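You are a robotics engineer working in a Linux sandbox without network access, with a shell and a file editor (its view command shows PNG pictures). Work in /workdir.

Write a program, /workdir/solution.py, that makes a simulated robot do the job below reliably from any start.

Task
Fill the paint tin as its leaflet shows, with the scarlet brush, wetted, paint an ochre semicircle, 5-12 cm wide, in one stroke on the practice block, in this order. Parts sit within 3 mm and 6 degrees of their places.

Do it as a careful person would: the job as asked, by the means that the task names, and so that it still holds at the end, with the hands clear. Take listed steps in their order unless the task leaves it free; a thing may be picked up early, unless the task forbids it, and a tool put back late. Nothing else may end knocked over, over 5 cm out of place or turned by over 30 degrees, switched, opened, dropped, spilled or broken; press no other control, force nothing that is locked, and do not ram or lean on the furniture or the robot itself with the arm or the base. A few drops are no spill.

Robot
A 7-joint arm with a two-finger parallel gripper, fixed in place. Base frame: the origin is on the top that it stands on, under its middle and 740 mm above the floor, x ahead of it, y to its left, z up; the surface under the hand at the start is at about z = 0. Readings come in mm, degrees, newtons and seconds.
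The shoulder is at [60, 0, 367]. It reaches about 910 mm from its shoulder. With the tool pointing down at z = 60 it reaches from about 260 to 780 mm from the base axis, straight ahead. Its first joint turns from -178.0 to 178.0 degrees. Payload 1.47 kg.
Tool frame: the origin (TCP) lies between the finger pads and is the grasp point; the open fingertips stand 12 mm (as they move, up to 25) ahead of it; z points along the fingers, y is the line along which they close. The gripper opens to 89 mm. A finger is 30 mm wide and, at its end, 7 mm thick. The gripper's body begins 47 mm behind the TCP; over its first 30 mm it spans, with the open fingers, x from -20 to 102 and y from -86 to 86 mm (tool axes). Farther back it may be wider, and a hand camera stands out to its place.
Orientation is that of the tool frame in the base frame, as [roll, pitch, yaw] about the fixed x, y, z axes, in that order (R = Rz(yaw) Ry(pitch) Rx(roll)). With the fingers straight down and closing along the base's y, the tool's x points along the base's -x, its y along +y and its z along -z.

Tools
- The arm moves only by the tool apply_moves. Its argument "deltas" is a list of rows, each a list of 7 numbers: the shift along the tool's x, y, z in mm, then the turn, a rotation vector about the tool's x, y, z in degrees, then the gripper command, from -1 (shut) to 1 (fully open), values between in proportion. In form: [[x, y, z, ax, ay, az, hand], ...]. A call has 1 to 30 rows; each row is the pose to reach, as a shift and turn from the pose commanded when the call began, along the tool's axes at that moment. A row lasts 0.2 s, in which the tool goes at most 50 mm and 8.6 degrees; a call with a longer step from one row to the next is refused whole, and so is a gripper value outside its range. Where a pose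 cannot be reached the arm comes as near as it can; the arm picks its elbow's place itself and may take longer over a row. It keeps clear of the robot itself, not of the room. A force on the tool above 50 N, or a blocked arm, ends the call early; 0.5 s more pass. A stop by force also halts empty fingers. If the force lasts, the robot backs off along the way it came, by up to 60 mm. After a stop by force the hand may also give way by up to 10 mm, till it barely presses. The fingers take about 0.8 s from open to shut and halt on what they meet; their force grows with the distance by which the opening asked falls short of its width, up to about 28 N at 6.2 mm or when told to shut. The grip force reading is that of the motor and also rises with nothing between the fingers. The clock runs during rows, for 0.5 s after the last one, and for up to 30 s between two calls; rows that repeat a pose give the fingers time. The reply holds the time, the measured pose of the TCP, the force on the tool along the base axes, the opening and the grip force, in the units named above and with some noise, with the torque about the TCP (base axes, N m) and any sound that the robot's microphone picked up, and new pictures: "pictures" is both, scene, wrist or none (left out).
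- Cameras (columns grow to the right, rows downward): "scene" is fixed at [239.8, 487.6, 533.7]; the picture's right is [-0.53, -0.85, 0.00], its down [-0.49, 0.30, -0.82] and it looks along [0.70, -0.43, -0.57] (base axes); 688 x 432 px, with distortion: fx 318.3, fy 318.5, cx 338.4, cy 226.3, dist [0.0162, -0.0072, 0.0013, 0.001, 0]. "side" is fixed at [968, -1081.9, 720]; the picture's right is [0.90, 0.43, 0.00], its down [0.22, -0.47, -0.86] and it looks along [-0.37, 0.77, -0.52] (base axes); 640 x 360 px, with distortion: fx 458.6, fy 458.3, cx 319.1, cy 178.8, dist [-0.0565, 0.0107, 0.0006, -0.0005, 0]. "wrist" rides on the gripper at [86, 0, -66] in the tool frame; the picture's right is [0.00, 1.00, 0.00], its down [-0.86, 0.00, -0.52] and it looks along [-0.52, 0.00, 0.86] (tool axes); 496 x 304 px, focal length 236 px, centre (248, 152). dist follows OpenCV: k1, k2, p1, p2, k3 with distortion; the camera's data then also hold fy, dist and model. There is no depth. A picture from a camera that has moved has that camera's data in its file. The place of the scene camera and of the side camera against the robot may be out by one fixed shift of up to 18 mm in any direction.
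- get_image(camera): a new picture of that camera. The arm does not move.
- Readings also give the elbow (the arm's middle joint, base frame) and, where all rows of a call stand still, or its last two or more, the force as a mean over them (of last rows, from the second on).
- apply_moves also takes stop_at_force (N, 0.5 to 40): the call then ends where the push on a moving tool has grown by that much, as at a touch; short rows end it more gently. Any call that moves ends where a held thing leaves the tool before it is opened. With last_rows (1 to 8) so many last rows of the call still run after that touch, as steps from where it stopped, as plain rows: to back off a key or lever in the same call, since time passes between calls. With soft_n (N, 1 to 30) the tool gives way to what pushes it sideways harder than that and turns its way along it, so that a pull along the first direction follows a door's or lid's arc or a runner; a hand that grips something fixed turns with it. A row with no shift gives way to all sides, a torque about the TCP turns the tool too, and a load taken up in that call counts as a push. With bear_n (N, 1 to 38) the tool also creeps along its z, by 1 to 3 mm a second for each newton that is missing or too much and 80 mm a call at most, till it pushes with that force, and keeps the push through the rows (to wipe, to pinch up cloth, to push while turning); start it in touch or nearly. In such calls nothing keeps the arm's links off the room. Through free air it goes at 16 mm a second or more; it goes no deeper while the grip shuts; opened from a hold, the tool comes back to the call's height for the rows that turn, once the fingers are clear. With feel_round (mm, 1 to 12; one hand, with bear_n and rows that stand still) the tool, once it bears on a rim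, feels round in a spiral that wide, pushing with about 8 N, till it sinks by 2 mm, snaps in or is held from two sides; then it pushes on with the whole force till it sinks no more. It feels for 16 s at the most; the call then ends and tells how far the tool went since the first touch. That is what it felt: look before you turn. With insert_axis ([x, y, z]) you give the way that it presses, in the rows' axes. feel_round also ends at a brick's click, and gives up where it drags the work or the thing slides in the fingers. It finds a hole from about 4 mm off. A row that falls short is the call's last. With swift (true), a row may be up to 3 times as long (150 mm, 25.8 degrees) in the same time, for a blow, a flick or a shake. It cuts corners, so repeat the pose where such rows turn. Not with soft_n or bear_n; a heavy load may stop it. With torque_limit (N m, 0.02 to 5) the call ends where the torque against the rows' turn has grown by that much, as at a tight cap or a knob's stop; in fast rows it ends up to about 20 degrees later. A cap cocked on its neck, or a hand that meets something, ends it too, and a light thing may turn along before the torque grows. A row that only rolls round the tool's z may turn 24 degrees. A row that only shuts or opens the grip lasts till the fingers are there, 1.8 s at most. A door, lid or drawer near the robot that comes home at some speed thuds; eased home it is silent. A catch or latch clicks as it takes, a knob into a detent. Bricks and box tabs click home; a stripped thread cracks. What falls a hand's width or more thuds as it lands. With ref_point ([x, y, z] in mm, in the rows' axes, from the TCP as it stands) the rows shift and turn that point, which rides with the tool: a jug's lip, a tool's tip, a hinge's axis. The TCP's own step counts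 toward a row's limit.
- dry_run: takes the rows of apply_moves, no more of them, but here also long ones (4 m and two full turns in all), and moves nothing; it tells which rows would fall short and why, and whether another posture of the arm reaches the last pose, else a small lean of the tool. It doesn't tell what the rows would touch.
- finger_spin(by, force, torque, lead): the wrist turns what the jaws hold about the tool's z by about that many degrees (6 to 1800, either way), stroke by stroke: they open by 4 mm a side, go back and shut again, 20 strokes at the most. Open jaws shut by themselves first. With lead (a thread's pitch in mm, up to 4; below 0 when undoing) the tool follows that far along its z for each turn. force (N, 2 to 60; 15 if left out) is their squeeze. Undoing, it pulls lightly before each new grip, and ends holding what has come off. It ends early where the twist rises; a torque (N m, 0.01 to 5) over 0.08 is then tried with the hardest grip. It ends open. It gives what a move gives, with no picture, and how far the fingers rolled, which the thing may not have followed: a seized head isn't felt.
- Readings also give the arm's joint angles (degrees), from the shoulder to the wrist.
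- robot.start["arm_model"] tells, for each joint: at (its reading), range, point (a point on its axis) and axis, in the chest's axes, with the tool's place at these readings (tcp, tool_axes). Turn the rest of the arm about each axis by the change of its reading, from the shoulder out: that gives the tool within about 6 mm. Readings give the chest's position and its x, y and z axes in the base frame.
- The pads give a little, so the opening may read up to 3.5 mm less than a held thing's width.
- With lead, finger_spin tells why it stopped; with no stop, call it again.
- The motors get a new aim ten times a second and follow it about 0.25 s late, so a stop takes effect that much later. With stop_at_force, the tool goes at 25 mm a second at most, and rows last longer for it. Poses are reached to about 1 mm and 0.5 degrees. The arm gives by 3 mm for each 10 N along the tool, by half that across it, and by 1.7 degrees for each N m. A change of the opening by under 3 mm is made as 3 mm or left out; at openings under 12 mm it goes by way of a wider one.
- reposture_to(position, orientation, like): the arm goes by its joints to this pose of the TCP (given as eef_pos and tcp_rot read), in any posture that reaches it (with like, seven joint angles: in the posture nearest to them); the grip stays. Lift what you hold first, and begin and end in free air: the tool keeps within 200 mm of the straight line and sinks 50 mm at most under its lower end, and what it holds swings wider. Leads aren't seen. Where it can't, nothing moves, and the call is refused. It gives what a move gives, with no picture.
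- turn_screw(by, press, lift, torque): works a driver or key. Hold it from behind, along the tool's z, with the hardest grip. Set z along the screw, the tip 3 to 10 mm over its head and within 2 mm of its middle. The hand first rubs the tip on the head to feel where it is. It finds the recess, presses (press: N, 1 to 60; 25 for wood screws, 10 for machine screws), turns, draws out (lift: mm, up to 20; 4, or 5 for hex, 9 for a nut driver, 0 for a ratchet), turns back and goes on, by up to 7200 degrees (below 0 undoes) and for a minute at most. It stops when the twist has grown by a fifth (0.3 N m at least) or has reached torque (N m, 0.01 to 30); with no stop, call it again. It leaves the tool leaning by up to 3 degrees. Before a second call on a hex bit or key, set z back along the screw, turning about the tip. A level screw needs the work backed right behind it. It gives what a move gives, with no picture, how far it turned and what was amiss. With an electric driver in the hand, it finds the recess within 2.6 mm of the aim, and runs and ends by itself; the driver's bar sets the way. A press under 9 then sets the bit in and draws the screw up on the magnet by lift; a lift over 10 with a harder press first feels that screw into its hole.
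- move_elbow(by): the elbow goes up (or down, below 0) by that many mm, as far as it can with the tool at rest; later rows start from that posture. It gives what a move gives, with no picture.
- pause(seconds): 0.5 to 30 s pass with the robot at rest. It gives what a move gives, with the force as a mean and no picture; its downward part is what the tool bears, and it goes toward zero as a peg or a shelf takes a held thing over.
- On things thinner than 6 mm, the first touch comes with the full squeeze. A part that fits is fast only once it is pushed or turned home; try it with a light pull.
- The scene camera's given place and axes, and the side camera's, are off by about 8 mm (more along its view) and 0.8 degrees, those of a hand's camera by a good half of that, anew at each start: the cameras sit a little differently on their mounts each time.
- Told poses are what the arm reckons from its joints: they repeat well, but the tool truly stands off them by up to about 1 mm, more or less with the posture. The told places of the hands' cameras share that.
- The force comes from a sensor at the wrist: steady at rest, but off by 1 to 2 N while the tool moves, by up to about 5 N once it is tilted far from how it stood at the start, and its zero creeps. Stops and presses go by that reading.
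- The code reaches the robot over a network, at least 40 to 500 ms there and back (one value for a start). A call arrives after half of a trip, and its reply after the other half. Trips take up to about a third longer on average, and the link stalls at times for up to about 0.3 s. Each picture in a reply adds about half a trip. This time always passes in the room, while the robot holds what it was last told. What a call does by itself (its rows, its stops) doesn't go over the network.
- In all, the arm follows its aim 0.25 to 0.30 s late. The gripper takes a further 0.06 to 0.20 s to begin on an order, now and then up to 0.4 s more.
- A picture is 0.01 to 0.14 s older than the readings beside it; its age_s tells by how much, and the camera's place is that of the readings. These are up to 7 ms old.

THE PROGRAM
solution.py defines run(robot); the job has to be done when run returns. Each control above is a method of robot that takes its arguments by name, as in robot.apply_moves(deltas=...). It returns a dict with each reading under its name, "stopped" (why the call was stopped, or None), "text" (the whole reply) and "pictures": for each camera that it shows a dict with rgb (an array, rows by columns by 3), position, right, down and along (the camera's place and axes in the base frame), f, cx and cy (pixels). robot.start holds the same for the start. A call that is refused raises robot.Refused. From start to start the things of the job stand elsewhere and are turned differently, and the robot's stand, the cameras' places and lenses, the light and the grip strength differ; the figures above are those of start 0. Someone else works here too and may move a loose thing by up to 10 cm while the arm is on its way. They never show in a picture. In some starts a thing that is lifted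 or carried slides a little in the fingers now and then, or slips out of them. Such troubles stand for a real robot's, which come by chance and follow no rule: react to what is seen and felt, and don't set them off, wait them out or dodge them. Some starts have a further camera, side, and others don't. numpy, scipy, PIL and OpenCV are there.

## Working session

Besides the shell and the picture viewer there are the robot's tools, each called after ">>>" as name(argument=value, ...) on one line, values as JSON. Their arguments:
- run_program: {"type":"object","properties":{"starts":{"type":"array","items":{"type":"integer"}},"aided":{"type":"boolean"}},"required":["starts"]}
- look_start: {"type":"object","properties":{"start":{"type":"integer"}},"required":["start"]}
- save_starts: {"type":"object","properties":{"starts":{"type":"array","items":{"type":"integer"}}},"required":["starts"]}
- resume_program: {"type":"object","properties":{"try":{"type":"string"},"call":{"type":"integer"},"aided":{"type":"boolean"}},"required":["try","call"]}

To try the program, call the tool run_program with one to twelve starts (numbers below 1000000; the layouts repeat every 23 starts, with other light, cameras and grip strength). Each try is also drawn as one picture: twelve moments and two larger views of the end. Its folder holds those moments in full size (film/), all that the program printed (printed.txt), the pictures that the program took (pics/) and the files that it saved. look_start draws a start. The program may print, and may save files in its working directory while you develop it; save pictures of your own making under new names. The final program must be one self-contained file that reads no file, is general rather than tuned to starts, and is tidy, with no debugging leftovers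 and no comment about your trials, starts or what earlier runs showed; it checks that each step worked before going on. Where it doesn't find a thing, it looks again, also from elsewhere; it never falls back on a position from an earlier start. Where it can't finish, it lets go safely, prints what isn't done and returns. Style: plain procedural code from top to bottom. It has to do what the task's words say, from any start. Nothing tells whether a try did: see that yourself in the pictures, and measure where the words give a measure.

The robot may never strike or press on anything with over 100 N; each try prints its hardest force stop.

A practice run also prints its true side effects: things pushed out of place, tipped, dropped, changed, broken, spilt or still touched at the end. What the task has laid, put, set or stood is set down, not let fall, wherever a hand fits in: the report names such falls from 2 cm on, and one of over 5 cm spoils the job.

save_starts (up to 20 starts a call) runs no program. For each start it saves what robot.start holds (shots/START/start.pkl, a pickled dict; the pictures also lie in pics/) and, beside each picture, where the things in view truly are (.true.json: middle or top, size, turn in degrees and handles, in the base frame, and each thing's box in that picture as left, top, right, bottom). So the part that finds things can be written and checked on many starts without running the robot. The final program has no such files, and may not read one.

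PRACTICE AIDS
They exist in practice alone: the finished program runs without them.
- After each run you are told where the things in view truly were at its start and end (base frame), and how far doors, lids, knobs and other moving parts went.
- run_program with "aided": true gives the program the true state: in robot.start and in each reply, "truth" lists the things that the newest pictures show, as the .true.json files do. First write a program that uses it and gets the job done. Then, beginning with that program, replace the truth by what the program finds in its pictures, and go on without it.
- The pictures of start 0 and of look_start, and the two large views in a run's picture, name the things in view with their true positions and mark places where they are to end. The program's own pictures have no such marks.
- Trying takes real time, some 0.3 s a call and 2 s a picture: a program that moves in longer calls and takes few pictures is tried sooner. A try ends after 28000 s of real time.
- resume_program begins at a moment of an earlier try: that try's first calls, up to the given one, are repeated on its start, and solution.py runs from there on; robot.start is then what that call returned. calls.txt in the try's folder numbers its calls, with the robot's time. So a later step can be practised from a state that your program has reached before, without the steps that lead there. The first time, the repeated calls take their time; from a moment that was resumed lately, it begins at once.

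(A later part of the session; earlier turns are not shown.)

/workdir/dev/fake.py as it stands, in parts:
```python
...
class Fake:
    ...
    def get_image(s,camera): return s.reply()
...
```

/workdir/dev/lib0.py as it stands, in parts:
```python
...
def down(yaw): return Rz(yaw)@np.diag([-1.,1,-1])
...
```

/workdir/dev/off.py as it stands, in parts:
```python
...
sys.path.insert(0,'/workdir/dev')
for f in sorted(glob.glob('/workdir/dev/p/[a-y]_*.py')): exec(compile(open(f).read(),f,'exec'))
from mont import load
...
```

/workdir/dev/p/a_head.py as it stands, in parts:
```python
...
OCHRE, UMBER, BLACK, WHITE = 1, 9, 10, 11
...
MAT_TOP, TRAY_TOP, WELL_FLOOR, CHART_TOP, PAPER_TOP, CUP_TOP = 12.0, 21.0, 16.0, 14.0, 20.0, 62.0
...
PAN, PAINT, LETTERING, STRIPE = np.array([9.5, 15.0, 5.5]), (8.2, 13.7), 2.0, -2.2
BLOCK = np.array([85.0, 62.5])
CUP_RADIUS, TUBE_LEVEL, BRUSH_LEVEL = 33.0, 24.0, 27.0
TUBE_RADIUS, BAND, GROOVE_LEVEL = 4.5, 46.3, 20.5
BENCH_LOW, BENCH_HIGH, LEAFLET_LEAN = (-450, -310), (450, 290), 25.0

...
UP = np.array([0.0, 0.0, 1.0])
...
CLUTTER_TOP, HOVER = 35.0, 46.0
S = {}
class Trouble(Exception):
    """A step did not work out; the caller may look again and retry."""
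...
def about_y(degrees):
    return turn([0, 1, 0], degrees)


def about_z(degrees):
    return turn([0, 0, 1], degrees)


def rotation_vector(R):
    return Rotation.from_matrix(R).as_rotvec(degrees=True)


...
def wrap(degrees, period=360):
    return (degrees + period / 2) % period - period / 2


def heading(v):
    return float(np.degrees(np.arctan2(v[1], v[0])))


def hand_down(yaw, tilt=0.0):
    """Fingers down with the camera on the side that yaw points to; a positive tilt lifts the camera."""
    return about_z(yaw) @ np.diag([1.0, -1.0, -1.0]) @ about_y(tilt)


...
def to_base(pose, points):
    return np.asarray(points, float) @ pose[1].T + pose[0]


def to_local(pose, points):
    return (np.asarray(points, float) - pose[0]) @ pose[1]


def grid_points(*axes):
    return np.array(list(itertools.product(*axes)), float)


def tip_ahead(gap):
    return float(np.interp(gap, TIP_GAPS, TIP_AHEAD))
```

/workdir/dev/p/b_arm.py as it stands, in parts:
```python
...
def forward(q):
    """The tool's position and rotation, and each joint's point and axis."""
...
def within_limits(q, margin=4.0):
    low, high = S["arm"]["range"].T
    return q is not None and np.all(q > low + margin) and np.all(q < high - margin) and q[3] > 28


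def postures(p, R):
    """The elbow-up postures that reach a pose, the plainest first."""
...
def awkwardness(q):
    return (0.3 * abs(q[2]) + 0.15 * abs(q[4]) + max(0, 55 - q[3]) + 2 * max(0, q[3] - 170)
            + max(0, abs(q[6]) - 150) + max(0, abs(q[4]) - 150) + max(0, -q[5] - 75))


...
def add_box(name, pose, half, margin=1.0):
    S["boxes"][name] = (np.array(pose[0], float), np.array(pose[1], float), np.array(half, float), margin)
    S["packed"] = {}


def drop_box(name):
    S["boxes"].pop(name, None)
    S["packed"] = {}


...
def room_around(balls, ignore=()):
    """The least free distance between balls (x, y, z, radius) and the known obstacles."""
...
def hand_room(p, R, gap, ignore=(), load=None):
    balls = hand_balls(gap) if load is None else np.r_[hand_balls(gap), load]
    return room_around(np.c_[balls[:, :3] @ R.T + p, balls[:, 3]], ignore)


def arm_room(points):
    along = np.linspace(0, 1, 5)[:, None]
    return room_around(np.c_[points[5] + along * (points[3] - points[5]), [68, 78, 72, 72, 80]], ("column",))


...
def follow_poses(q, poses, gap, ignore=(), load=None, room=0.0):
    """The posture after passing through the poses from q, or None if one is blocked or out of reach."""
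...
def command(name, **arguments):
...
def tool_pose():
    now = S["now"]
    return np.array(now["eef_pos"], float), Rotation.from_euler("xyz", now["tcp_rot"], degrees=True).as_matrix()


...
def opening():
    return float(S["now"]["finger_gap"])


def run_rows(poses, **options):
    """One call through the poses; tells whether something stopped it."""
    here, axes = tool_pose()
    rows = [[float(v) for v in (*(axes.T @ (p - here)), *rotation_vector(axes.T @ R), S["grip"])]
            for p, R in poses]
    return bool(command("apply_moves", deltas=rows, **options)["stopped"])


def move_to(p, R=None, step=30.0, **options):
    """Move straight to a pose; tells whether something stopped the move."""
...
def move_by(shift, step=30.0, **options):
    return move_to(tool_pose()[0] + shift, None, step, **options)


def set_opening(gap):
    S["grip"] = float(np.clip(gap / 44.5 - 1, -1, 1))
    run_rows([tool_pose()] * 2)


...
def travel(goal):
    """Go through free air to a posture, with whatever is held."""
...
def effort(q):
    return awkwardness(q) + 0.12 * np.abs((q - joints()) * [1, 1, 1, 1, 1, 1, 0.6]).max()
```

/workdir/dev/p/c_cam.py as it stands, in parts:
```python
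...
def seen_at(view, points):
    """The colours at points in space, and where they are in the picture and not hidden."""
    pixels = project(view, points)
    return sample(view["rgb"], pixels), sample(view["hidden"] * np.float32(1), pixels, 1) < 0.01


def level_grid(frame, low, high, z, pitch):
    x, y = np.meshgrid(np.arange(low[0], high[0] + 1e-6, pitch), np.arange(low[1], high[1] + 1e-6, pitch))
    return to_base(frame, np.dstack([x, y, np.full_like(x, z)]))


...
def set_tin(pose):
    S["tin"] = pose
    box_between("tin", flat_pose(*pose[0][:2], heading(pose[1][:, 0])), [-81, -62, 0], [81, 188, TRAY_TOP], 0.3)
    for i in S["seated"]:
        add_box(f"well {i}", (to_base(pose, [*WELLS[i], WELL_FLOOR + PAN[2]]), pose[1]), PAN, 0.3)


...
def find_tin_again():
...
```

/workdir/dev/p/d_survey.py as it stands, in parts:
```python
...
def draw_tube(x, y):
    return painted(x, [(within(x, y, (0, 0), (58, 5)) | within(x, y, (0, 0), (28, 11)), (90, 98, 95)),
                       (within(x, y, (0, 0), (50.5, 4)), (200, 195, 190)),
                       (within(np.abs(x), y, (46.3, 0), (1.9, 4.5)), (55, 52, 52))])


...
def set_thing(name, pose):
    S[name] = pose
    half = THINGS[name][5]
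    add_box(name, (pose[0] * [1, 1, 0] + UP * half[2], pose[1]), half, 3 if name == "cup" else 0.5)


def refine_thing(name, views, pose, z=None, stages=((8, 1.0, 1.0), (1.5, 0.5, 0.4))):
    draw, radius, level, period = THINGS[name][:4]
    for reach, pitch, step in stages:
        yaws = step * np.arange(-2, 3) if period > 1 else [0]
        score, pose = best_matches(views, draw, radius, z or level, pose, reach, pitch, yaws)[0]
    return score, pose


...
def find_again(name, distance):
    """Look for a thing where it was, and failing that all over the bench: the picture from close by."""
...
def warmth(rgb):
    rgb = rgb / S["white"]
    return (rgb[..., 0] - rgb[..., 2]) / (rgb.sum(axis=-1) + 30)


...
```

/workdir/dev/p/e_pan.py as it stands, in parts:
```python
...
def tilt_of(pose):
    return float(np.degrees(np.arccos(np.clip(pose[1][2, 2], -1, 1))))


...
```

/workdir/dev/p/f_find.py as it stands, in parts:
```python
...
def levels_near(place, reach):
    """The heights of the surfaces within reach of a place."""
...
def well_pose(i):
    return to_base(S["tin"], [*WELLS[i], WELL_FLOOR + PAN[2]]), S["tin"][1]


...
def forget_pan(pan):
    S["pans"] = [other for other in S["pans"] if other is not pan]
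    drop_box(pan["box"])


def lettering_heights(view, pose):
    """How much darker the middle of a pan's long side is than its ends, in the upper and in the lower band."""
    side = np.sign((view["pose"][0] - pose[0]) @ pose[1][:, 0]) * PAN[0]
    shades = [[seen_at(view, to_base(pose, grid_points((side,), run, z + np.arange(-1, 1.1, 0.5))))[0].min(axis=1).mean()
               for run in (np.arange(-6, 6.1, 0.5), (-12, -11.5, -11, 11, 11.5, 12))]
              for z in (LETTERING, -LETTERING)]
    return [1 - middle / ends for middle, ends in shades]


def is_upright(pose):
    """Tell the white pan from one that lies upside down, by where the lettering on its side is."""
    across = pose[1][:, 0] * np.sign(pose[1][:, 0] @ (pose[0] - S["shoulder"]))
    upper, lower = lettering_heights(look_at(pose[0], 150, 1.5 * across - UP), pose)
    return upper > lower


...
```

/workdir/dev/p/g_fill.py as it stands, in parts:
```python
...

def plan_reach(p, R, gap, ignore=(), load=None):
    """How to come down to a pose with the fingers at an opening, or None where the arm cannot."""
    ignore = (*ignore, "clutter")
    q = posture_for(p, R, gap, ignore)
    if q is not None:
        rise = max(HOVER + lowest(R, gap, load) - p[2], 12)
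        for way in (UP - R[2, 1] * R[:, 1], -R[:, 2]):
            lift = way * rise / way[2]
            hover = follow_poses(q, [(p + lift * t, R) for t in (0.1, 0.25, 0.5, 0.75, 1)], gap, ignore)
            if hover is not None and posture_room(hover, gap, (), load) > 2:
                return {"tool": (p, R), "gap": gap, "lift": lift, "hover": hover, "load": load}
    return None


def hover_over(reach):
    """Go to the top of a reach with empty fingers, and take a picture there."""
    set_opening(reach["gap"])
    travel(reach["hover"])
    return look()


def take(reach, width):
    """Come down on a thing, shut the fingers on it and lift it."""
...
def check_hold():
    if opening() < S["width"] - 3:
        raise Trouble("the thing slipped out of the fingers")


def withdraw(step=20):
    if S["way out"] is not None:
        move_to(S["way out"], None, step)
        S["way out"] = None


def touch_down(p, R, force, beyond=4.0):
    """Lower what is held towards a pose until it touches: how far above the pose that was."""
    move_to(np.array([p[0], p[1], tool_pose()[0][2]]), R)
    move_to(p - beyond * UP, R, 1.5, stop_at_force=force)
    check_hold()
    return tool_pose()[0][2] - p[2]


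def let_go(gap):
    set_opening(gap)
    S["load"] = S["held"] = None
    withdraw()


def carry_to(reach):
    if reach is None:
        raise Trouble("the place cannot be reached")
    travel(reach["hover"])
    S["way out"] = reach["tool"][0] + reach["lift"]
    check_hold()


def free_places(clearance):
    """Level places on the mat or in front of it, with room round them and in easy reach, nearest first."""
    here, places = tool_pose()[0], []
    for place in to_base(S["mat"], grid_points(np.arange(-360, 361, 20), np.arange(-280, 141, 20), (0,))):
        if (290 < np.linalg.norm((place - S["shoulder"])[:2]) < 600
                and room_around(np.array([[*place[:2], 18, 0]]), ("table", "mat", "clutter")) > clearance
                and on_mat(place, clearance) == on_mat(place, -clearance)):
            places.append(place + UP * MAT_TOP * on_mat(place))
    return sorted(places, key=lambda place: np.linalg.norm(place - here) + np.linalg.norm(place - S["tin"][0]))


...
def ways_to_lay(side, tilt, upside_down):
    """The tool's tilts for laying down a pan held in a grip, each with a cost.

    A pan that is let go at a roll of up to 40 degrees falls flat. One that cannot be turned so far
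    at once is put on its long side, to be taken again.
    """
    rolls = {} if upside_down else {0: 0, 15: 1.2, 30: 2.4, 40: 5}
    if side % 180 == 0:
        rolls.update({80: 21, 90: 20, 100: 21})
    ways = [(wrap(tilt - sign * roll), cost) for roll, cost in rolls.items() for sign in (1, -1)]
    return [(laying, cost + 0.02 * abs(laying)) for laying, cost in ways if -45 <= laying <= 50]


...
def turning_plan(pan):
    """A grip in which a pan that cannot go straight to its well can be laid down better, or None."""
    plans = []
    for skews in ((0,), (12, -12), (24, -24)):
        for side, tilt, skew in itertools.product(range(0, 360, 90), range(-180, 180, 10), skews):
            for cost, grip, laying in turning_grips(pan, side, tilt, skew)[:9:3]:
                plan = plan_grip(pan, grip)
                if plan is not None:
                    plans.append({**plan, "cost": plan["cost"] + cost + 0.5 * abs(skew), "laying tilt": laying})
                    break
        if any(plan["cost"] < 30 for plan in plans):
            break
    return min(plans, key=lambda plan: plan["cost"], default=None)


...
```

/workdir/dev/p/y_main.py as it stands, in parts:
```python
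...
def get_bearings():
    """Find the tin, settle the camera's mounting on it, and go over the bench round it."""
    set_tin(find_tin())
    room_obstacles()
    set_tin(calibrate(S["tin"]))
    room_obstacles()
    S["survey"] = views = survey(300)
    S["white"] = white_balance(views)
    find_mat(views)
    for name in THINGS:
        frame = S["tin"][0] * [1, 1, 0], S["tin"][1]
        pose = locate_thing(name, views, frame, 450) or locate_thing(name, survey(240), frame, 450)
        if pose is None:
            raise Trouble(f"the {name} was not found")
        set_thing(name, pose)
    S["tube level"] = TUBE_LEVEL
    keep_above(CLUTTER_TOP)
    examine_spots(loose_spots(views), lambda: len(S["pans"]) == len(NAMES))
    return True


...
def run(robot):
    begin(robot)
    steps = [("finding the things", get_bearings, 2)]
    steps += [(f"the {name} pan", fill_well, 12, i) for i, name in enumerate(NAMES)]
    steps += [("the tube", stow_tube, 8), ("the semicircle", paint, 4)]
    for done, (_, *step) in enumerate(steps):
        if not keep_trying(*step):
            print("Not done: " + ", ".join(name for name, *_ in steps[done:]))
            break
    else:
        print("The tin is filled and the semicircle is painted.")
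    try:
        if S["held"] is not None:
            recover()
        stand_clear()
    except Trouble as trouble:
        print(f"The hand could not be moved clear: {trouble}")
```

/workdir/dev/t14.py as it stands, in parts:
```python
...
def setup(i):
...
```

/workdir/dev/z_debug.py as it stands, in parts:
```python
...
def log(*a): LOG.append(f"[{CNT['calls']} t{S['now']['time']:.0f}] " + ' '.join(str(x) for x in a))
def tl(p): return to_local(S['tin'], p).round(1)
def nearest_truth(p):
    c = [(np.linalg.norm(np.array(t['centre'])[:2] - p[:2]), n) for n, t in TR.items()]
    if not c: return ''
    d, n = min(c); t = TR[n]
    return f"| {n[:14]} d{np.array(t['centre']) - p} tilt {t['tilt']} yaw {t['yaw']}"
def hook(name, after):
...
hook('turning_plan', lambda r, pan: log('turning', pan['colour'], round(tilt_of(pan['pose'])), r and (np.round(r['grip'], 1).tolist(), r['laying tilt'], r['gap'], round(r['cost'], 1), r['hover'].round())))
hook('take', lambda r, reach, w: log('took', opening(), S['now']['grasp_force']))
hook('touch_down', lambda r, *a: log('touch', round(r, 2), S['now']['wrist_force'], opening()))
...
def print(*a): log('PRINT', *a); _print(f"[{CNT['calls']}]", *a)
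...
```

View /workdir/v/a.png

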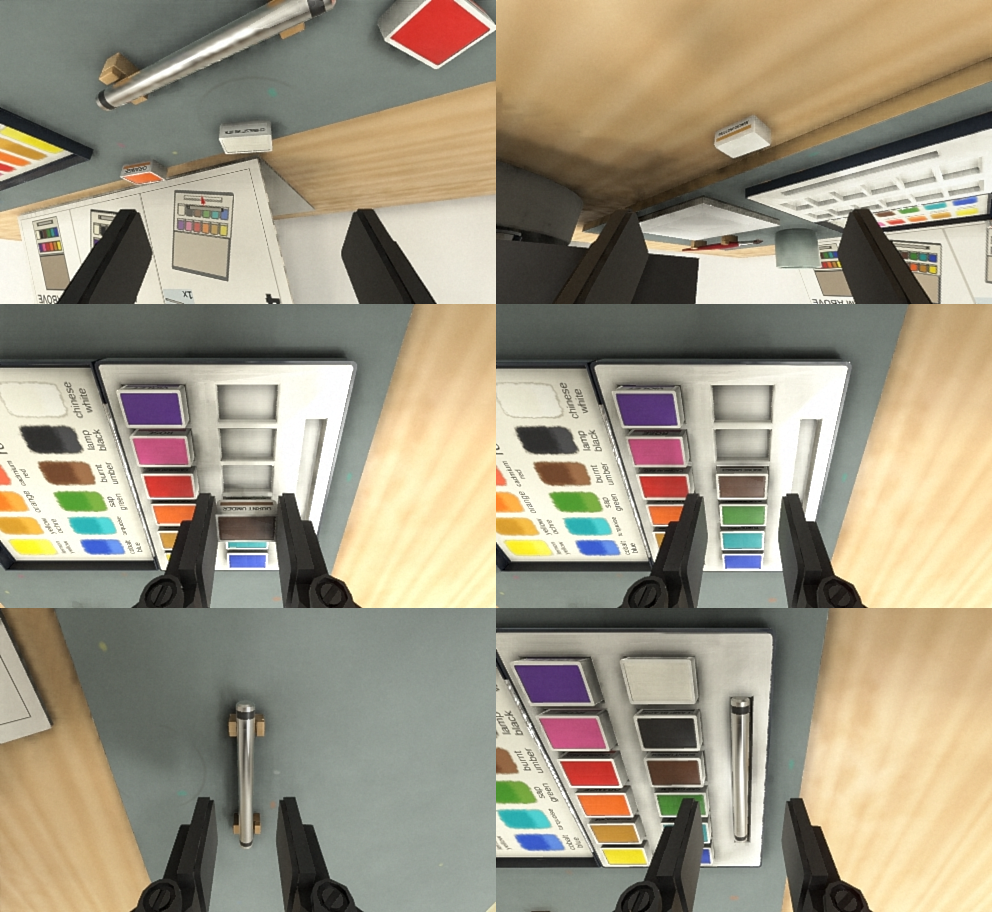

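```bash
cd /workdir; python3 - <<'E'
def edit(p,*pairs):
    p='/workdir/dev/p/'+p; s=open(p).read()
    for a,b in pairs:
        assert a in s,(p,a); s=s.replace(a,b)
    open(p,'w').write(s)
edit('a_head.py',('TUBE_RADIUS, BAND, GROOVE_LEVEL = 4.5, 46.3, 20.5\n','''TUBE_RADIUS, BAND, GROOVE_LEVEL = 4.5, 45.0, 20.5
RESTS = {"tube": ((-35.5, 35.5), (4.5, 10, 12.5)), "brush": ((-31, 49), (6, 15, 14))}

# The brush is held this far from its tip. The semicircle's radius is that of the tip's path.
BRUSH_REACH, FIGURE_RADIUS = 109.0, 40.0
'''))
edit('d_survey.py',('(46.3, 0), (1.9, 4.5)','(BAND + 1, 0), (1.9, 4.5)'),
('def refine_thing','''def note_rests(name):
    places, half = RESTS[name]
    for x in places:
        add_box(f"rest {x}", (to_base(S[name], [x, 0, half[2]]), S[name][1]), half, 0.5)


def refine_thing'''))
edit('f_find.py',('return upper > lower','return lower < 0.5 * upper'),('def lettering_heights','def lettering_shades'),('upper, lower = lettering_heights','upper, lower = lettering_shades'))
edit('g_fill.py',('def plan_reach(p, R, gap, ignore=(), load=None):','def plan_reach(p, R, gap, ignore=(), load=None, top=HOVER):'),
('rise = max(HOVER + lowest','rise = max(top + lowest'),
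('{80: 21, 90: 20, 100: 21}','{80: 31, 90: 30, 100: 31}'),
('''        if any(plan["cost"] < 30 for plan in plans):''','''        if any(plan["cost"] < 30 + 25 * (tilt_of(pan["pose"]) > 135) for plan in plans):'''),
('''        if (290 < np.linalg.norm((place - S["shoulder"])[:2]) < 600
                and room_around(np.array([[*place[:2], 18, 0]]), ("table", "mat", "clutter")) > clearance
''','''        above = np.array([[*place[:2], 18, clearance], [*place[:2], 140, 115]])
        if (320 < np.linalg.norm((place - S["shoulder"])[:2]) < 600
                and room_around(above, ("table", "mat", "clutter")) > 0
'''))
edit('y_main.py',('''    S["tube level"] = TUBE_LEVEL
''','''    for name in RESTS:
        note_rests(name)
    S["tube level"], S["brush home"] = TUBE_LEVEL, S["brush"]
'''))
E
cat > dev/p/h_paint.py <<'E'
# ---------------------------------------------------------------- painting
#
# A hold on the brush is (side, tilt, ahead): side 0 has the camera towards the handle's end and 180
# towards the tip, tilt is the tool's tilt at which the brush lies level, and the brush crosses the
# fingers that far ahead of the TCP. The brush pivots between the pads under a push of a few newtons.
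# So its tip is kept on a surface by rolling the hand steadily about the grip, by the "feed".

def brush_tool(hold, tip, yaw, slope, feed=0.0):
    """The tool's pose with the brush's tip at a point and its handle rising at a slope towards yaw."""
    side, tilt, ahead = hold
    R = hand_down(yaw + side, tilt + (slope + feed) * (-1 if side else 1))
    return tip + about_z(yaw) @ about_y(-slope) @ [BRUSH_REACH, 0, 0] - ahead * R[:, 2], R


def pivoted(hold, feed):
    side, tilt, ahead = hold
    return side, tilt + feed * (-1 if side else 1), ahead


def brush_balls(hold):
    along = np.arange(0, 201, 12.5)
    return np.c_[to_local(brush_tool(hold, np.zeros(3), 0, 0), np.outer(along, [1, 0, 0])), np.minimum(along / 3, 5)]


def keep_brush(hold):
    S["hold"], S["load"] = hold, brush_balls(hold)


def lying_brush_tool(hold, pose, level):
    return brush_tool(hold, to_base(pose, [-100, 0, level]), heading(pose[1][:, 0]), 0)


def dipping_path(yaw):
    """Each path is a list of (tip, feed)."""
    return [(S["cup"][0] - about_z(yaw) @ [11, 0, 0] + UP * 30, 0)]


def rubbing_path(yaw):
    return [(to_base(well_pose(OCHRE), [0, 5 * np.sin(k * np.pi / 4), PAN[2]]), 2 + k / 5) for k in range(25)]


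def figure(count):
    """The semicircle on the block: count steps over the arc, then back along its straight side."""
    R = S["block"][1] @ about_z(180 * (S["block"][1][:, 0] @ S["tin"][1][:, 0] < 0))
    arc = [[-np.cos(angle), np.sin(angle), 0] for angle in np.linspace(0, np.pi, count + 1)]
    side = [[x, 0, 0] for x in np.linspace(1, -1, count // 2 + 1)]
    return to_base((S["block"][0] + UP * PAPER_TOP, R), FIGURE_RADIUS * (np.array(arc + side) - [0, 0.5, 0]))


def stroke_path(yaw):
    points = figure(16)
    points = np.r_[points[:1], points, points[-1:]]
    return list(zip(points, np.r_[0, np.linspace(3, 21, len(points) - 1)]))


# For each stage: its path, the slopes that suit it, and the height from which the tip comes down.
STAGES = {"dip": (dipping_path, (50, 45), CUP_TOP + 20), "rub": (rubbing_path, (40, 33), HOVER),
          "stroke": (stroke_path, (38, 30), HOVER)}


def plan_stage(name, hold):
    """The direction and slope of the brush in which the arm best does a stage, or None."""
    path_for, slopes, top = STAGES[name]
    load, plans = brush_balls(hold), []
    for slope, yaw in itertools.product(slopes, range(0, 360, 20)):
        poses = [brush_tool(hold, tip, yaw, slope, feed) for tip, feed in path_for(yaw)[::3] + path_for(yaw)[-1:]]
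        room = min(hand_room(*pose, 10, ("clutter",), load[7:]) for pose in poses)
        reach = plan_reach(*poses[0], 10, (), load, top) if room > 3 else None
        end = reach and follow_poses(reach["hover"], poses, 10, ("clutter",), room=1)
        if end is not None and within_limits(end, 8) and within_limits(reach["hover"], 8):
            cost = effort(reach["hover"]) + awkwardness(end) + slopes[0] - slope + 2 * max(0, 20 - room)
            plans.append({**reach, "yaw": yaw, "slope": slope, "path": path_for(yaw), "cost": cost})
    return min(plans, key=lambda plan: plan["cost"], default=None)


def plan_brush_grip(level):
    """How to take the brush so that all stages can be done in that hold."""
    floor = max(levels_near(S["brush"][0], 20))
    for side, tilt in [(0, tilt) for tilt in (-15, 0, 10, 20, 25, 30, 35)] + [(180, tilt) for tilt in (20, 30, 10)]:
        spare = level - floor - 1.5 - 15 * abs(np.sin(np.radians(tilt)))
        hold = side, tilt, tip_ahead(10) - min(5, spare / np.cos(np.radians(tilt)))
        reach = plan_reach(*lying_brush_tool(hold, S["brush"], level), 30, ("brush",), brush_balls(hold))
        if (spare > 1 and reach and reach["hover"][3] > 40
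                and all(plan_stage(name, pivoted(hold, 7 * (name == "stroke"))) for name in STAGES)):
            return {**reach, "hold": hold}
    raise Trouble("no way to hold the brush")


def brush_level():
    """The height of the brush's middle: on its rests, or on whatever it lies on."""
    x, y, _ = to_local(S["brush home"], S["brush"][0])
    if abs(x) < 30 and abs(y) < 5 and S["brush"][1][:, 0] @ S["brush home"][1][:, 0] > 0.99:
        return BRUSH_LEVEL
    return max(levels_near(S["brush"][0], 5)) + 5


def take_brush():
    find_again("brush", 200)
    level = brush_level()
    plan = plan_brush_grip(level)
    score, pose = refine_thing("brush", [hover_over(plan)], S["brush"], level)
    if score < 0.35 or abs(to_local(S["brush"], pose[0])[1]) > 4:
        raise Trouble("the brush is no longer as it was")
    drop_box("brush")
    take(plan, 9.7)
    S["held"] = "brush"
    keep_brush(plan["hold"])


def go_to_stage(name):
    plan = plan_stage(name, S["hold"])
    carry_to(plan)
    return plan, [brush_tool(S["hold"], tip, plan["yaw"], plan["slope"], feed) for tip, feed in plan["path"]]


def wet_brush():
    plan, (pose,) = go_to_stage("dip")
    move_to(pose[0] + plan["lift"], pose[1])
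    if move_to(*pose, 5, stop_at_force=4):
        raise Trouble("the brush met something in the cup")
    command("pause", seconds=1.5)
    check_hold()
    withdraw(10)


def take_up_paint():
    """Feel for the ochre paint with the tip, and rub on it."""
    plan, _ = go_to_stage("rub")
    paint, yaw, slope = plan["path"][0][0], plan["yaw"], plan["slope"]
    high = touch_down(*brush_tool(S["hold"], paint, yaw, slope), 2, 9)
    if abs(high) > 8:
        raise Trouble("the tip did not meet the paint where it should")
    keep_brush(pivoted(S["hold"], -np.degrees(high / BRUSH_REACH / np.cos(np.radians(slope)))))
    run_rows([brush_tool(S["hold"], tip, yaw, slope, feed) for tip, feed in plan["path"]], stop_at_force=15)
    keep_brush(pivoted(S["hold"], plan["path"][-1][1] - 1))
    move_by(UP * (HOVER - paint[2] + 3), 8)
    S["way out"] = None


def make_stroke():
    plan, poses = go_to_stage("stroke")
    move_to(poses[0][0] + 7 * UP, poses[0][1], 10)
    lifted = poses[-1][0] + 6 * UP, poses[-1][1]
    stopped = run_rows(poses + [lifted], stop_at_force=20)
    keep_brush(pivoted(S["hold"], plan["path"][-1][1] - 1))
    move_by(UP * (HOVER - PAPER_TOP))
    S["way out"] = None
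    if stopped:
        raise Trouble("the stroke was cut short")


def return_brush():
    """Lay the brush on its rests. Where the hand cannot tilt enough, the rests press it level."""
    side, level_at, ahead = S["hold"]
    for tilt in level_at * np.linspace(1, 0, 12):
        reach = plan_reach(*lying_brush_tool((side, tilt, ahead), S["brush home"], BRUSH_LEVEL), 26, (), S["load"])
        if reach is not None and hand_room(*reach["tool"], 10, ("clutter",)) > 1:
            carry_to(reach)
            touch_down(*reach["tool"], 4 if tilt == level_at else 11, 1.5)
            let_go(26)
            return set_thing("brush", S["brush home"])
    raise Trouble("the brush's rests cannot be reached")


def painted_share():
    """How much of the semicircle's line shows in colour on the block."""
    view = find_again("block", 200)
    paper = np.median(warmth(seen_at(view, level_grid(S["block"], -BLOCK + 5, BLOCK - 5, PAPER_TOP, 4))[0]))
    near = figure(60)[:, None] + grid_points(np.arange(-4, 5, 2), np.arange(-4, 5, 2), (0,))
    return float(np.mean(warmth(seen_at(view, near)[0]).max(axis=1) > paper + 0.07))


def paint():
    """One try at the semicircle: True once it shows on the block."""
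    find_tin_again()
    find_again("cup", 190)
    if painted_share() > 0.96:
        return True
    take_brush()
    wet_brush()
    take_up_paint()
    make_stroke()
    return_brush()
    return painted_share() > 0.96


def put_brush_away():
    """See that the brush lies on its rests, and put it there if it does not."""
    find_again("brush", 200)
    if brush_level() == BRUSH_LEVEL:
        return True
    take_brush()
    return_brush()
    return False


E
sed -i 's/steps += \[("the tube", stow_tube, 8), ("the semicircle", paint, 4)\]/steps += [("the tube", stow_tube, 8), ("the semicircle", paint, 4), ("putting the brush back", put_brush_away, 4)]/' dev/p/y_main.py
python3 - <<'E'
p='/workdir/dev/z_debug.py'; s=open(p).read()
s=s.replace('lettering_heights','lettering_shades')
s=s.replace("hook('take', lambda r, reach, w: log('took', opening(), S['now']['grasp_force']))","""def _mv(r, p, R=None, step=30, **k):
    if k.get('stop_at_force'): log('  down err(tool)', tool_pose()[1].T @ (tool_pose()[0] - p), 'rot', rotation_vector(R.T @ tool_pose()[1]) if R is not None else '', 'stopped' if r else '')
hook('move_to', _mv)
hook('take', lambda r, reach, w: log('took', opening(), S['now']['grasp_force']))
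def brush_truth():
    r = S['robot'].get_image(camera='wrist')
    return [(t['centre'], t['tilt'], t['yaw']) for t in r.get('truth') or [] if 'scarlet' in t['name']]
hook('plan_brush_grip', lambda r, l: log('brush grip', r['hold'], r['hover'].round()))
hook('go_to_stage', lambda r, n: log('stage', n, r[0]['yaw'], r[0]['slope'], round(r[0]['cost']), r[0]['hover'].round(), S['hold']))
hook('run_rows', lambda r, poses, **k: k.get('stop_at_force', 0) >= 15 and log('rows', r, S['now']['wrist_force'], tool_pose()[0] - poses[-1][0]))
hook('painted_share', lambda r: log('painted', r, f'v{len(VIEWS)-1}'))
hook('find_again', lambda r, n, d: log('found', n, tl(S[n][0]), round(heading(S[n][1][:, 0]), 1), f"v{r['n']}", nearest_truth(S[n][0])))
hook('refine_thing', lambda r, n, vs, p, z=None, **k: z and log('refine', n, round(r[0], 2), to_local(p, r[1][0])))""")
open(p,'w').write(s)
E
cat > dev/t17.py <<'E'
__name__='x'; exec(open('dev/t14.py').read())
for i in map(int,sys.argv[1:]):
    setup(i); t=time.time()
    for p in list(S['pans']): forget_pan(p)
    S['seated']=set(range(12)); set_tin(S['tin']); drop_box('tube'); note_rests('brush'); S['brush home']=S['brush']; out=[]
    try:
        plan=plan_brush_grip(27); out.append(f"hold {np.round(plan['hold']).tolist()} j4 {plan['hover'][3]:.0f}"); set_opening(30); travel(plan['hover']); drop_box('brush'); set_opening(10); S['width']=0; keep_brush(plan['hold'])
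        for n in STAGES:
            p,poses=go_to_stage(n); out.append(f"{n} y{wrap(p['yaw']-heading(S['tin'][1][:,0])):.0f} s{p['slope']} c{p['cost']:.0f} {p['hover'].round().astype(int).tolist() if n=='stroke' else ''}")
            keep_brush(pivoted(S['hold'],{'dip':0,'rub':6,'stroke':20}[n]))
        move_by(UP*25); return_brush(); out.append(f"ret {np.degrees(np.arccos(-tool_pose()[1][2,2])):.0f} of {S['hold'][1]}")
    except Trouble as e: out.append(str(e))
    print(i,round(time.time()-t),' | '.join(out))
E
python3 dev/t17.py 0 1 2 3 4 5 6 7 8 9 10 11 > /tmp/a.txt 2>&1 & python3 dev/t17.py 12 13 14 15 16 17 18 19 20 21 22 > /tmp/b.txt 2>&1; wait; cat /tmp/a.txt /tmp/b.txt
```

```text
0 4 hold [0.0, 20.0, 20.0] j4 62 | dip y25 s50 c14  | rub y25 s40 c14  | stroke y-55 s30 c72 [-10, 51, -13, 92, -65, 51, 132] | ret 38 of 46
1 4 hold [0.0, 20.0, 20.0] j4 48 | dip y40 s50 c15  | rub y40 s40 c10  | stroke y-60 s30 c70 [37, 56, -13, 83, -57, 58, 128] | ret 38 of 46
2 4 hold [0.0, 20.0, 20.0] j4 48 | dip y40 s50 c15  | rub y40 s40 c10  | stroke y-60 s30 c70 [37, 56, -13, 83, -57, 58, 128] | ret 38 of 46
3 3 hold [0.0, -15.0, 20.0] j4 163 | dip y130 s50 c17  | rub y150 s40 c8  | stroke y-170 s38 c61 [19, 9, 9, 169, -76, -27, 4] | ret 11 of 11
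4 4 hold [0.0, -15.0, 20.0] j4 168 | dip y131 s50 c12  | rub y151 s40 c8  | stroke y-169 s38 c50 [30, 12, 11, 163, -67, -25, 9] | ret 11 of 11
5 4 hold [0.0, -15.0, 20.0] j4 163 | dip y130 s50 c17  | rub y150 s40 c8  | stroke y-170 s38 c61 [19, 9, 9, 169, -76, -27, 4] | ret 11 of 11
6 4 hold [0.0, -15.0, 20.0] j4 158 | dip y114 s50 c7  | rub y154 s40 c11  | stroke y174 s38 c63 [-38, 8, 7, 171, -72, -28, 1] | ret 11 of 11
7 4 hold [0.0, 20.0, 20.0] j4 48 | dip y40 s50 c15  | rub y40 s40 c10  | stroke y-60 s30 c70 [37, 56, -13, 83, -57, 58, 128] | ret 38 of 46
8 14 hold [180.0, 20.0, 20.0] j4 160 | dip y-64 s50 c11  | rub y-24 s40 c5  | stroke y-164 s30 c52 [19, -8, 0, 171, 63, 12, 78] | ret 6 of -6
9 14 hold [180.0, 30.0, 20.0] j4 160 | dip y-50 s50 c13  | rub y-30 s40 c4  | stroke y170 s30 c71 [57, -8, 0, 171, 12, 12, 146] | ret 4 of 4
10 5 hold [0.0, -15.0, 20.0] j4 169 | dip y136 s50 c12  | rub y156 s40 c6  | stroke y156 s30 c17 [22, 8, -1, 164, 1, -13, 0] | ret 11 of 11
11 15 hold [180.0, 20.0, 20.0] j4 160 | dip y-65 s50 c11  | rub y-25 s40 c5  | stroke y-165 s30 c63 [20, -9, 0, 171, 64, 11, 78] | ret 6 of -6
12 4 hold [0.0, 20.0, 20.0] j4 50 | dip y25 s50 c13  | rub y25 s40 c10  | stroke y-55 s30 c72 [-13, 54, -14, 87, -64, 50, 128] | ret 38 of 46
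13 4 hold [0.0, -15.0, 20.0] j4 163 | dip y130 s50 c17  | rub y150 s40 c8  | stroke y-170 s38 c61 [19, 9, 9, 169, -76, -27, 4] | ret 11 of 11
14 4 hold [0.0, -15.0, 20.0] j4 167 | dip y130 s50 c11  | rub y150 s40 c8  | stroke y50 s38 c45 [61, -4, -1, 161, -49, 39, 143] | ret 11 of 11
15 4 hold [0.0, -15.0, 20.0] j4 161 | dip y109 s50 c18  | rub y149 s40 c5  | stroke y-171 s38 c45 [4, 10, 19, 167, -82, -25, 6] | ret 11 of 11
16 14 hold [180.0, 30.0, 20.0] j4 160 | dip y-50 s50 c13  | rub y-30 s40 c4  | stroke y170 s30 c71 [57, -8, 0, 171, 12, 12, 146] | ret 4 of 4
17 4 hold [0.0, 20.0, 20.0] j4 50 | dip y25 s50 c13  | rub y25 s40 c10  | stroke y-55 s30 c72 [-13, 54, -14, 87, -64, 50, 128] | ret 38 of 46
18 4 no way to hold the brush
19 4 hold [0.0, -15.0, 20.0] j4 164 | dip y112 s50 c16  | rub y152 s40 c5  | stroke y-168 s38 c69 [14, 8, 11, 170, -78, -27, 3] | ret 11 of 11
20 4 hold [0.0, -15.0, 20.0] j4 160 | dip y115 s50 c14  | rub y155 s40 c8  | stroke y-165 s38 c37 [-22, 12, 4, 162, -90, -28, 13] | ret 11 of 11
21 15 hold [180.0, 30.0, 20.0] j4 160 | dip y-50 s50 c13  | rub y-30 s40 c4  | stroke y170 s30 c71 [57, -8, 0, 171, 12, 12, 146] | ret 4 of 4
22 4 hold [0.0, 20.0, 20.0] j4 48 | dip y40 s50 c15  | rub y40 s40 c10  | stroke y-60 s30 c70 [37, 56, -13, 83, -57, 58, 128] | ret 38 of 46
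```

```bash
cd /workdir; cat > dev/t18.py <<'E'
__name__='x'; exec(open('dev/t14.py').read())
i=int(sys.argv[1]); setup(i)
for p in list(S['pans']): forget_pan(p)
S['seated']=set(range(12)); set_tin(S['tin']); drop_box('tube'); note_rests('brush'); S['brush home']=S['brush']
print(S['arm']['range'].tolist())
for tilt in (15,20,25,30):
    hold=0,tilt,20; r=plan_reach(*lying_brush_tool(hold,S['brush'],27),30,('brush',),brush_balls(hold)); print(tilt,r and r['hover'].round())
drop_box('brush')
hold=(0,float(sys.argv[2]),20); load=brush_balls(hold)
for slope in (38,30):
  for yaw in range(-80,81,20):
    poses=[brush_tool(hold,tip,yaw+heading(S['tin'][1][:,0]),slope,f) for tip,f in stroke_path(0)]
    room=min(hand_room(*p,10,('clutter',),load[7:]) for p in poses)
    q=postures(*poses[0]); e=postures(*poses[-1])
    print(slope,yaw,round(room),[(k.round().astype(int).tolist(),round(arm_room(forward(k)[2]))) for k in q[:1]+e[:1]])
E
python3 dev/t18.py 18 32
```

```text
[[-175.0, 175.0], [-116.0, 118.0], [-175.0, 175.0], [-3.0, 181.0], [-175.0, 175.0], [-95.0, 178.0], [-175.0, 175.0]]
15 None
20 None
25 [ 28.  76.  -4.  46. -13.  36.  37.]
30 [ 30.  72.  -7.  56. -17.  27.  43.]
38 -80 -31 [([37, 86, -12, 37, -49, 94, 126], 92)]
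38 -60 -18 [([41, 69, -14, 70, -63, 70, 134], 114), ([46, 87, -23, 54, -65, 84, 136], 33)]
38 -40 -8 [([40, 61, -15, 85, -84, 53, 142], 131), ([55, 79, -32, 77, -78, 62, 151], 45)]
38 -20 -8 [([35, 56, -12, 93, -114, 44, 155], 139), ([45, 69, -19, 89, -115, 64, 168], 53)]
38 0 -8 [([27, 72, 1, 90, 32, -55, -11], 4), ([24, 93, 5, 66, 25, -74, -13], -77)]
38 20 -8 [([18, 70, 0, 96, -2, -56, 1], 3), ([18, 90, 0, 73, -2, -74, 1], -76)]
38 40 -8 [([10, 72, -2, 89, -37, -55, 13], 5), ([13, 94, -5, 64, -28, -74, 15], -78)]
38 60 -8 [([2, 56, 13, 92, 111, 45, -153], 138), ([35, 74, -33, 92, 151, 94, -145], 40)]
38 80 -8 [([-3, 61, 15, 84, 81, 55, -141], 130), ([-9, 76, 19, 75, 86, 72, -150], 44)]
30 -80 -8 [([35, 77, -11, 51, -46, 85, 129], 114)]
30 -60 -3 [([38, 66, -14, 73, -59, 62, 131], 131), ([43, 81, -17, 59, -66, 79, 136], 58)]
30 -40 -3 [([37, 60, -15, 85, -79, 45, 136], 144), ([44, 71, -18, 78, -88, 63, 149], 68)]
30 -20 -3 [([32, 56, -12, 89, -109, 34, 147], 152), ([12, 66, 20, 92, -139, 77, 151], 69)]
30 0 -3 [([28, 69, -1, 90, 36, -43, -13], 31), ([25, 87, 4, 73, 28, -67, -13], -70)]
30 20 -3 [([18, 67, 0, 96, -2, -44, 1], 29), ([18, 85, 0, 79, -2, -67, 1], -72)]
30 40 -3 [([9, 69, 1, 88, -41, -43, 16], 31), ([12, 88, -5, 71, -31, -67, 15], -70)]
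30 60 -3 [([5, 57, 13, 89, 105, 35, -145], 151), ([20, 65, -13, 90, 131, 74, -153], 70)]
30 80 -3 [([-9, 63, 28, 85, 65, 40, -132], 141), ([-6, 72, 18, 77, 85, 65, -148], 67)]
```

```bash
cd /workdir; cat > dev/t19.py <<'E'
__name__='x'; exec(open('dev/t14.py').read())
for i in map(int,sys.argv[1:]):
    setup(i)
    for p in list(S['pans']): forget_pan(p)
    S['seated']=set(range(12)); set_tin(S['tin']); drop_box('tube'); note_rests('brush'); drop_box('brush')
    STAGES['stroke']=(stroke_path,(40,),HOVER); effort=awkwardness
    B=S['block']; away=np.sign(to_local(B,S['shoulder'])[:2])*-1
    for sh in (0,1):
        S['block']=(to_base(B,[*(away*[22,20]*sh),0]),B[1]); out=[]
        for hold in [(0,t,20) for t in (-35,-20,-8,7,17,27)]+[(180,t,20) for t in (13,23,33)]:
            p=plan_stage('stroke',hold); out.append(f"{hold[0]}/{hold[1]}:"+(f"{p['cost']:.0f}" if p else '-'))
        print(i,sh,' '.join(out))
E
python3 dev/t19.py 0 18 3 8 > /tmp/a.txt 2>&1 & python3 dev/t19.py 9 11 10 14 > /tmp/b.txt 2>&1; wait; cat /tmp/a.txt /tmp/b.txt
```

```text
0 0 0/-35:2 0/-20:6 0/-8:9 0/7:7 0/17:30 0/27:- 180/13:17 180/23:11 180/33:1
0 1 0/-35:2 0/-20:5 0/-8:8 0/7:7 0/17:30 0/27:- 180/13:20 180/23:13 180/33:6
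18 0 0/-35:8 0/-20:1 0/-8:2 0/7:1 0/17:34 0/27:- 180/13:16 180/23:14 180/33:8
18 1 0/-35:- 0/-20:0 0/-8:1 0/7:0 0/17:34 0/27:- 180/13:16 180/23:14 180/33:-
3 0 0/-35:26 0/-20:54 0/-8:54 0/7:- 0/17:- 0/27:- 180/13:44 180/23:48 180/33:30
3 1 0/-35:15 0/-20:30 0/-8:27 0/7:52 0/17:51 0/27:- 180/13:6 180/23:11 180/33:16
8 0 0/-35:21 0/-20:- 0/-8:- 0/7:- 0/17:- 0/27:- 180/13:38 180/23:- 180/33:24
8 1 0/-35:17 0/-20:31 0/-8:43 0/7:51 0/17:42 0/27:- 180/13:9 180/23:15 180/33:18
9 0 0/-35:- 0/-20:- 0/-8:- 0/7:- 0/17:- 0/27:- 180/13:- 180/23:- 180/33:-
9 1 0/-35:21 0/-20:48 0/-8:27 0/7:- 0/17:51 0/27:- 180/13:13 180/23:34 180/33:22
11 0 0/-35:22 0/-20:- 0/-8:- 0/7:- 0/17:- 0/27:- 180/13:46 180/23:- 180/33:30
11 1 0/-35:18 0/-20:34 0/-8:56 0/7:- 0/17:- 0/27:- 180/13:9 180/23:21 180/33:19
10 0 0/-35:14 0/-20:27 0/-8:23 0/7:28 0/17:40 0/27:- 180/13:4 180/23:5 180/33:13
10 1 0/-35:11 0/-20:3 0/-8:13 0/7:29 0/17:41 0/27:- 180/13:0 180/23:0 180/33:0
14 0 0/-35:14 0/-20:28 0/-8:40 0/7:- 0/17:- 0/27:- 180/13:14 180/23:5 180/33:15
14 1 0/-35:11 0/-20:18 0/-8:25 0/7:23 0/17:51 0/27:- 180/13:4 180/23:4 180/33:5
```

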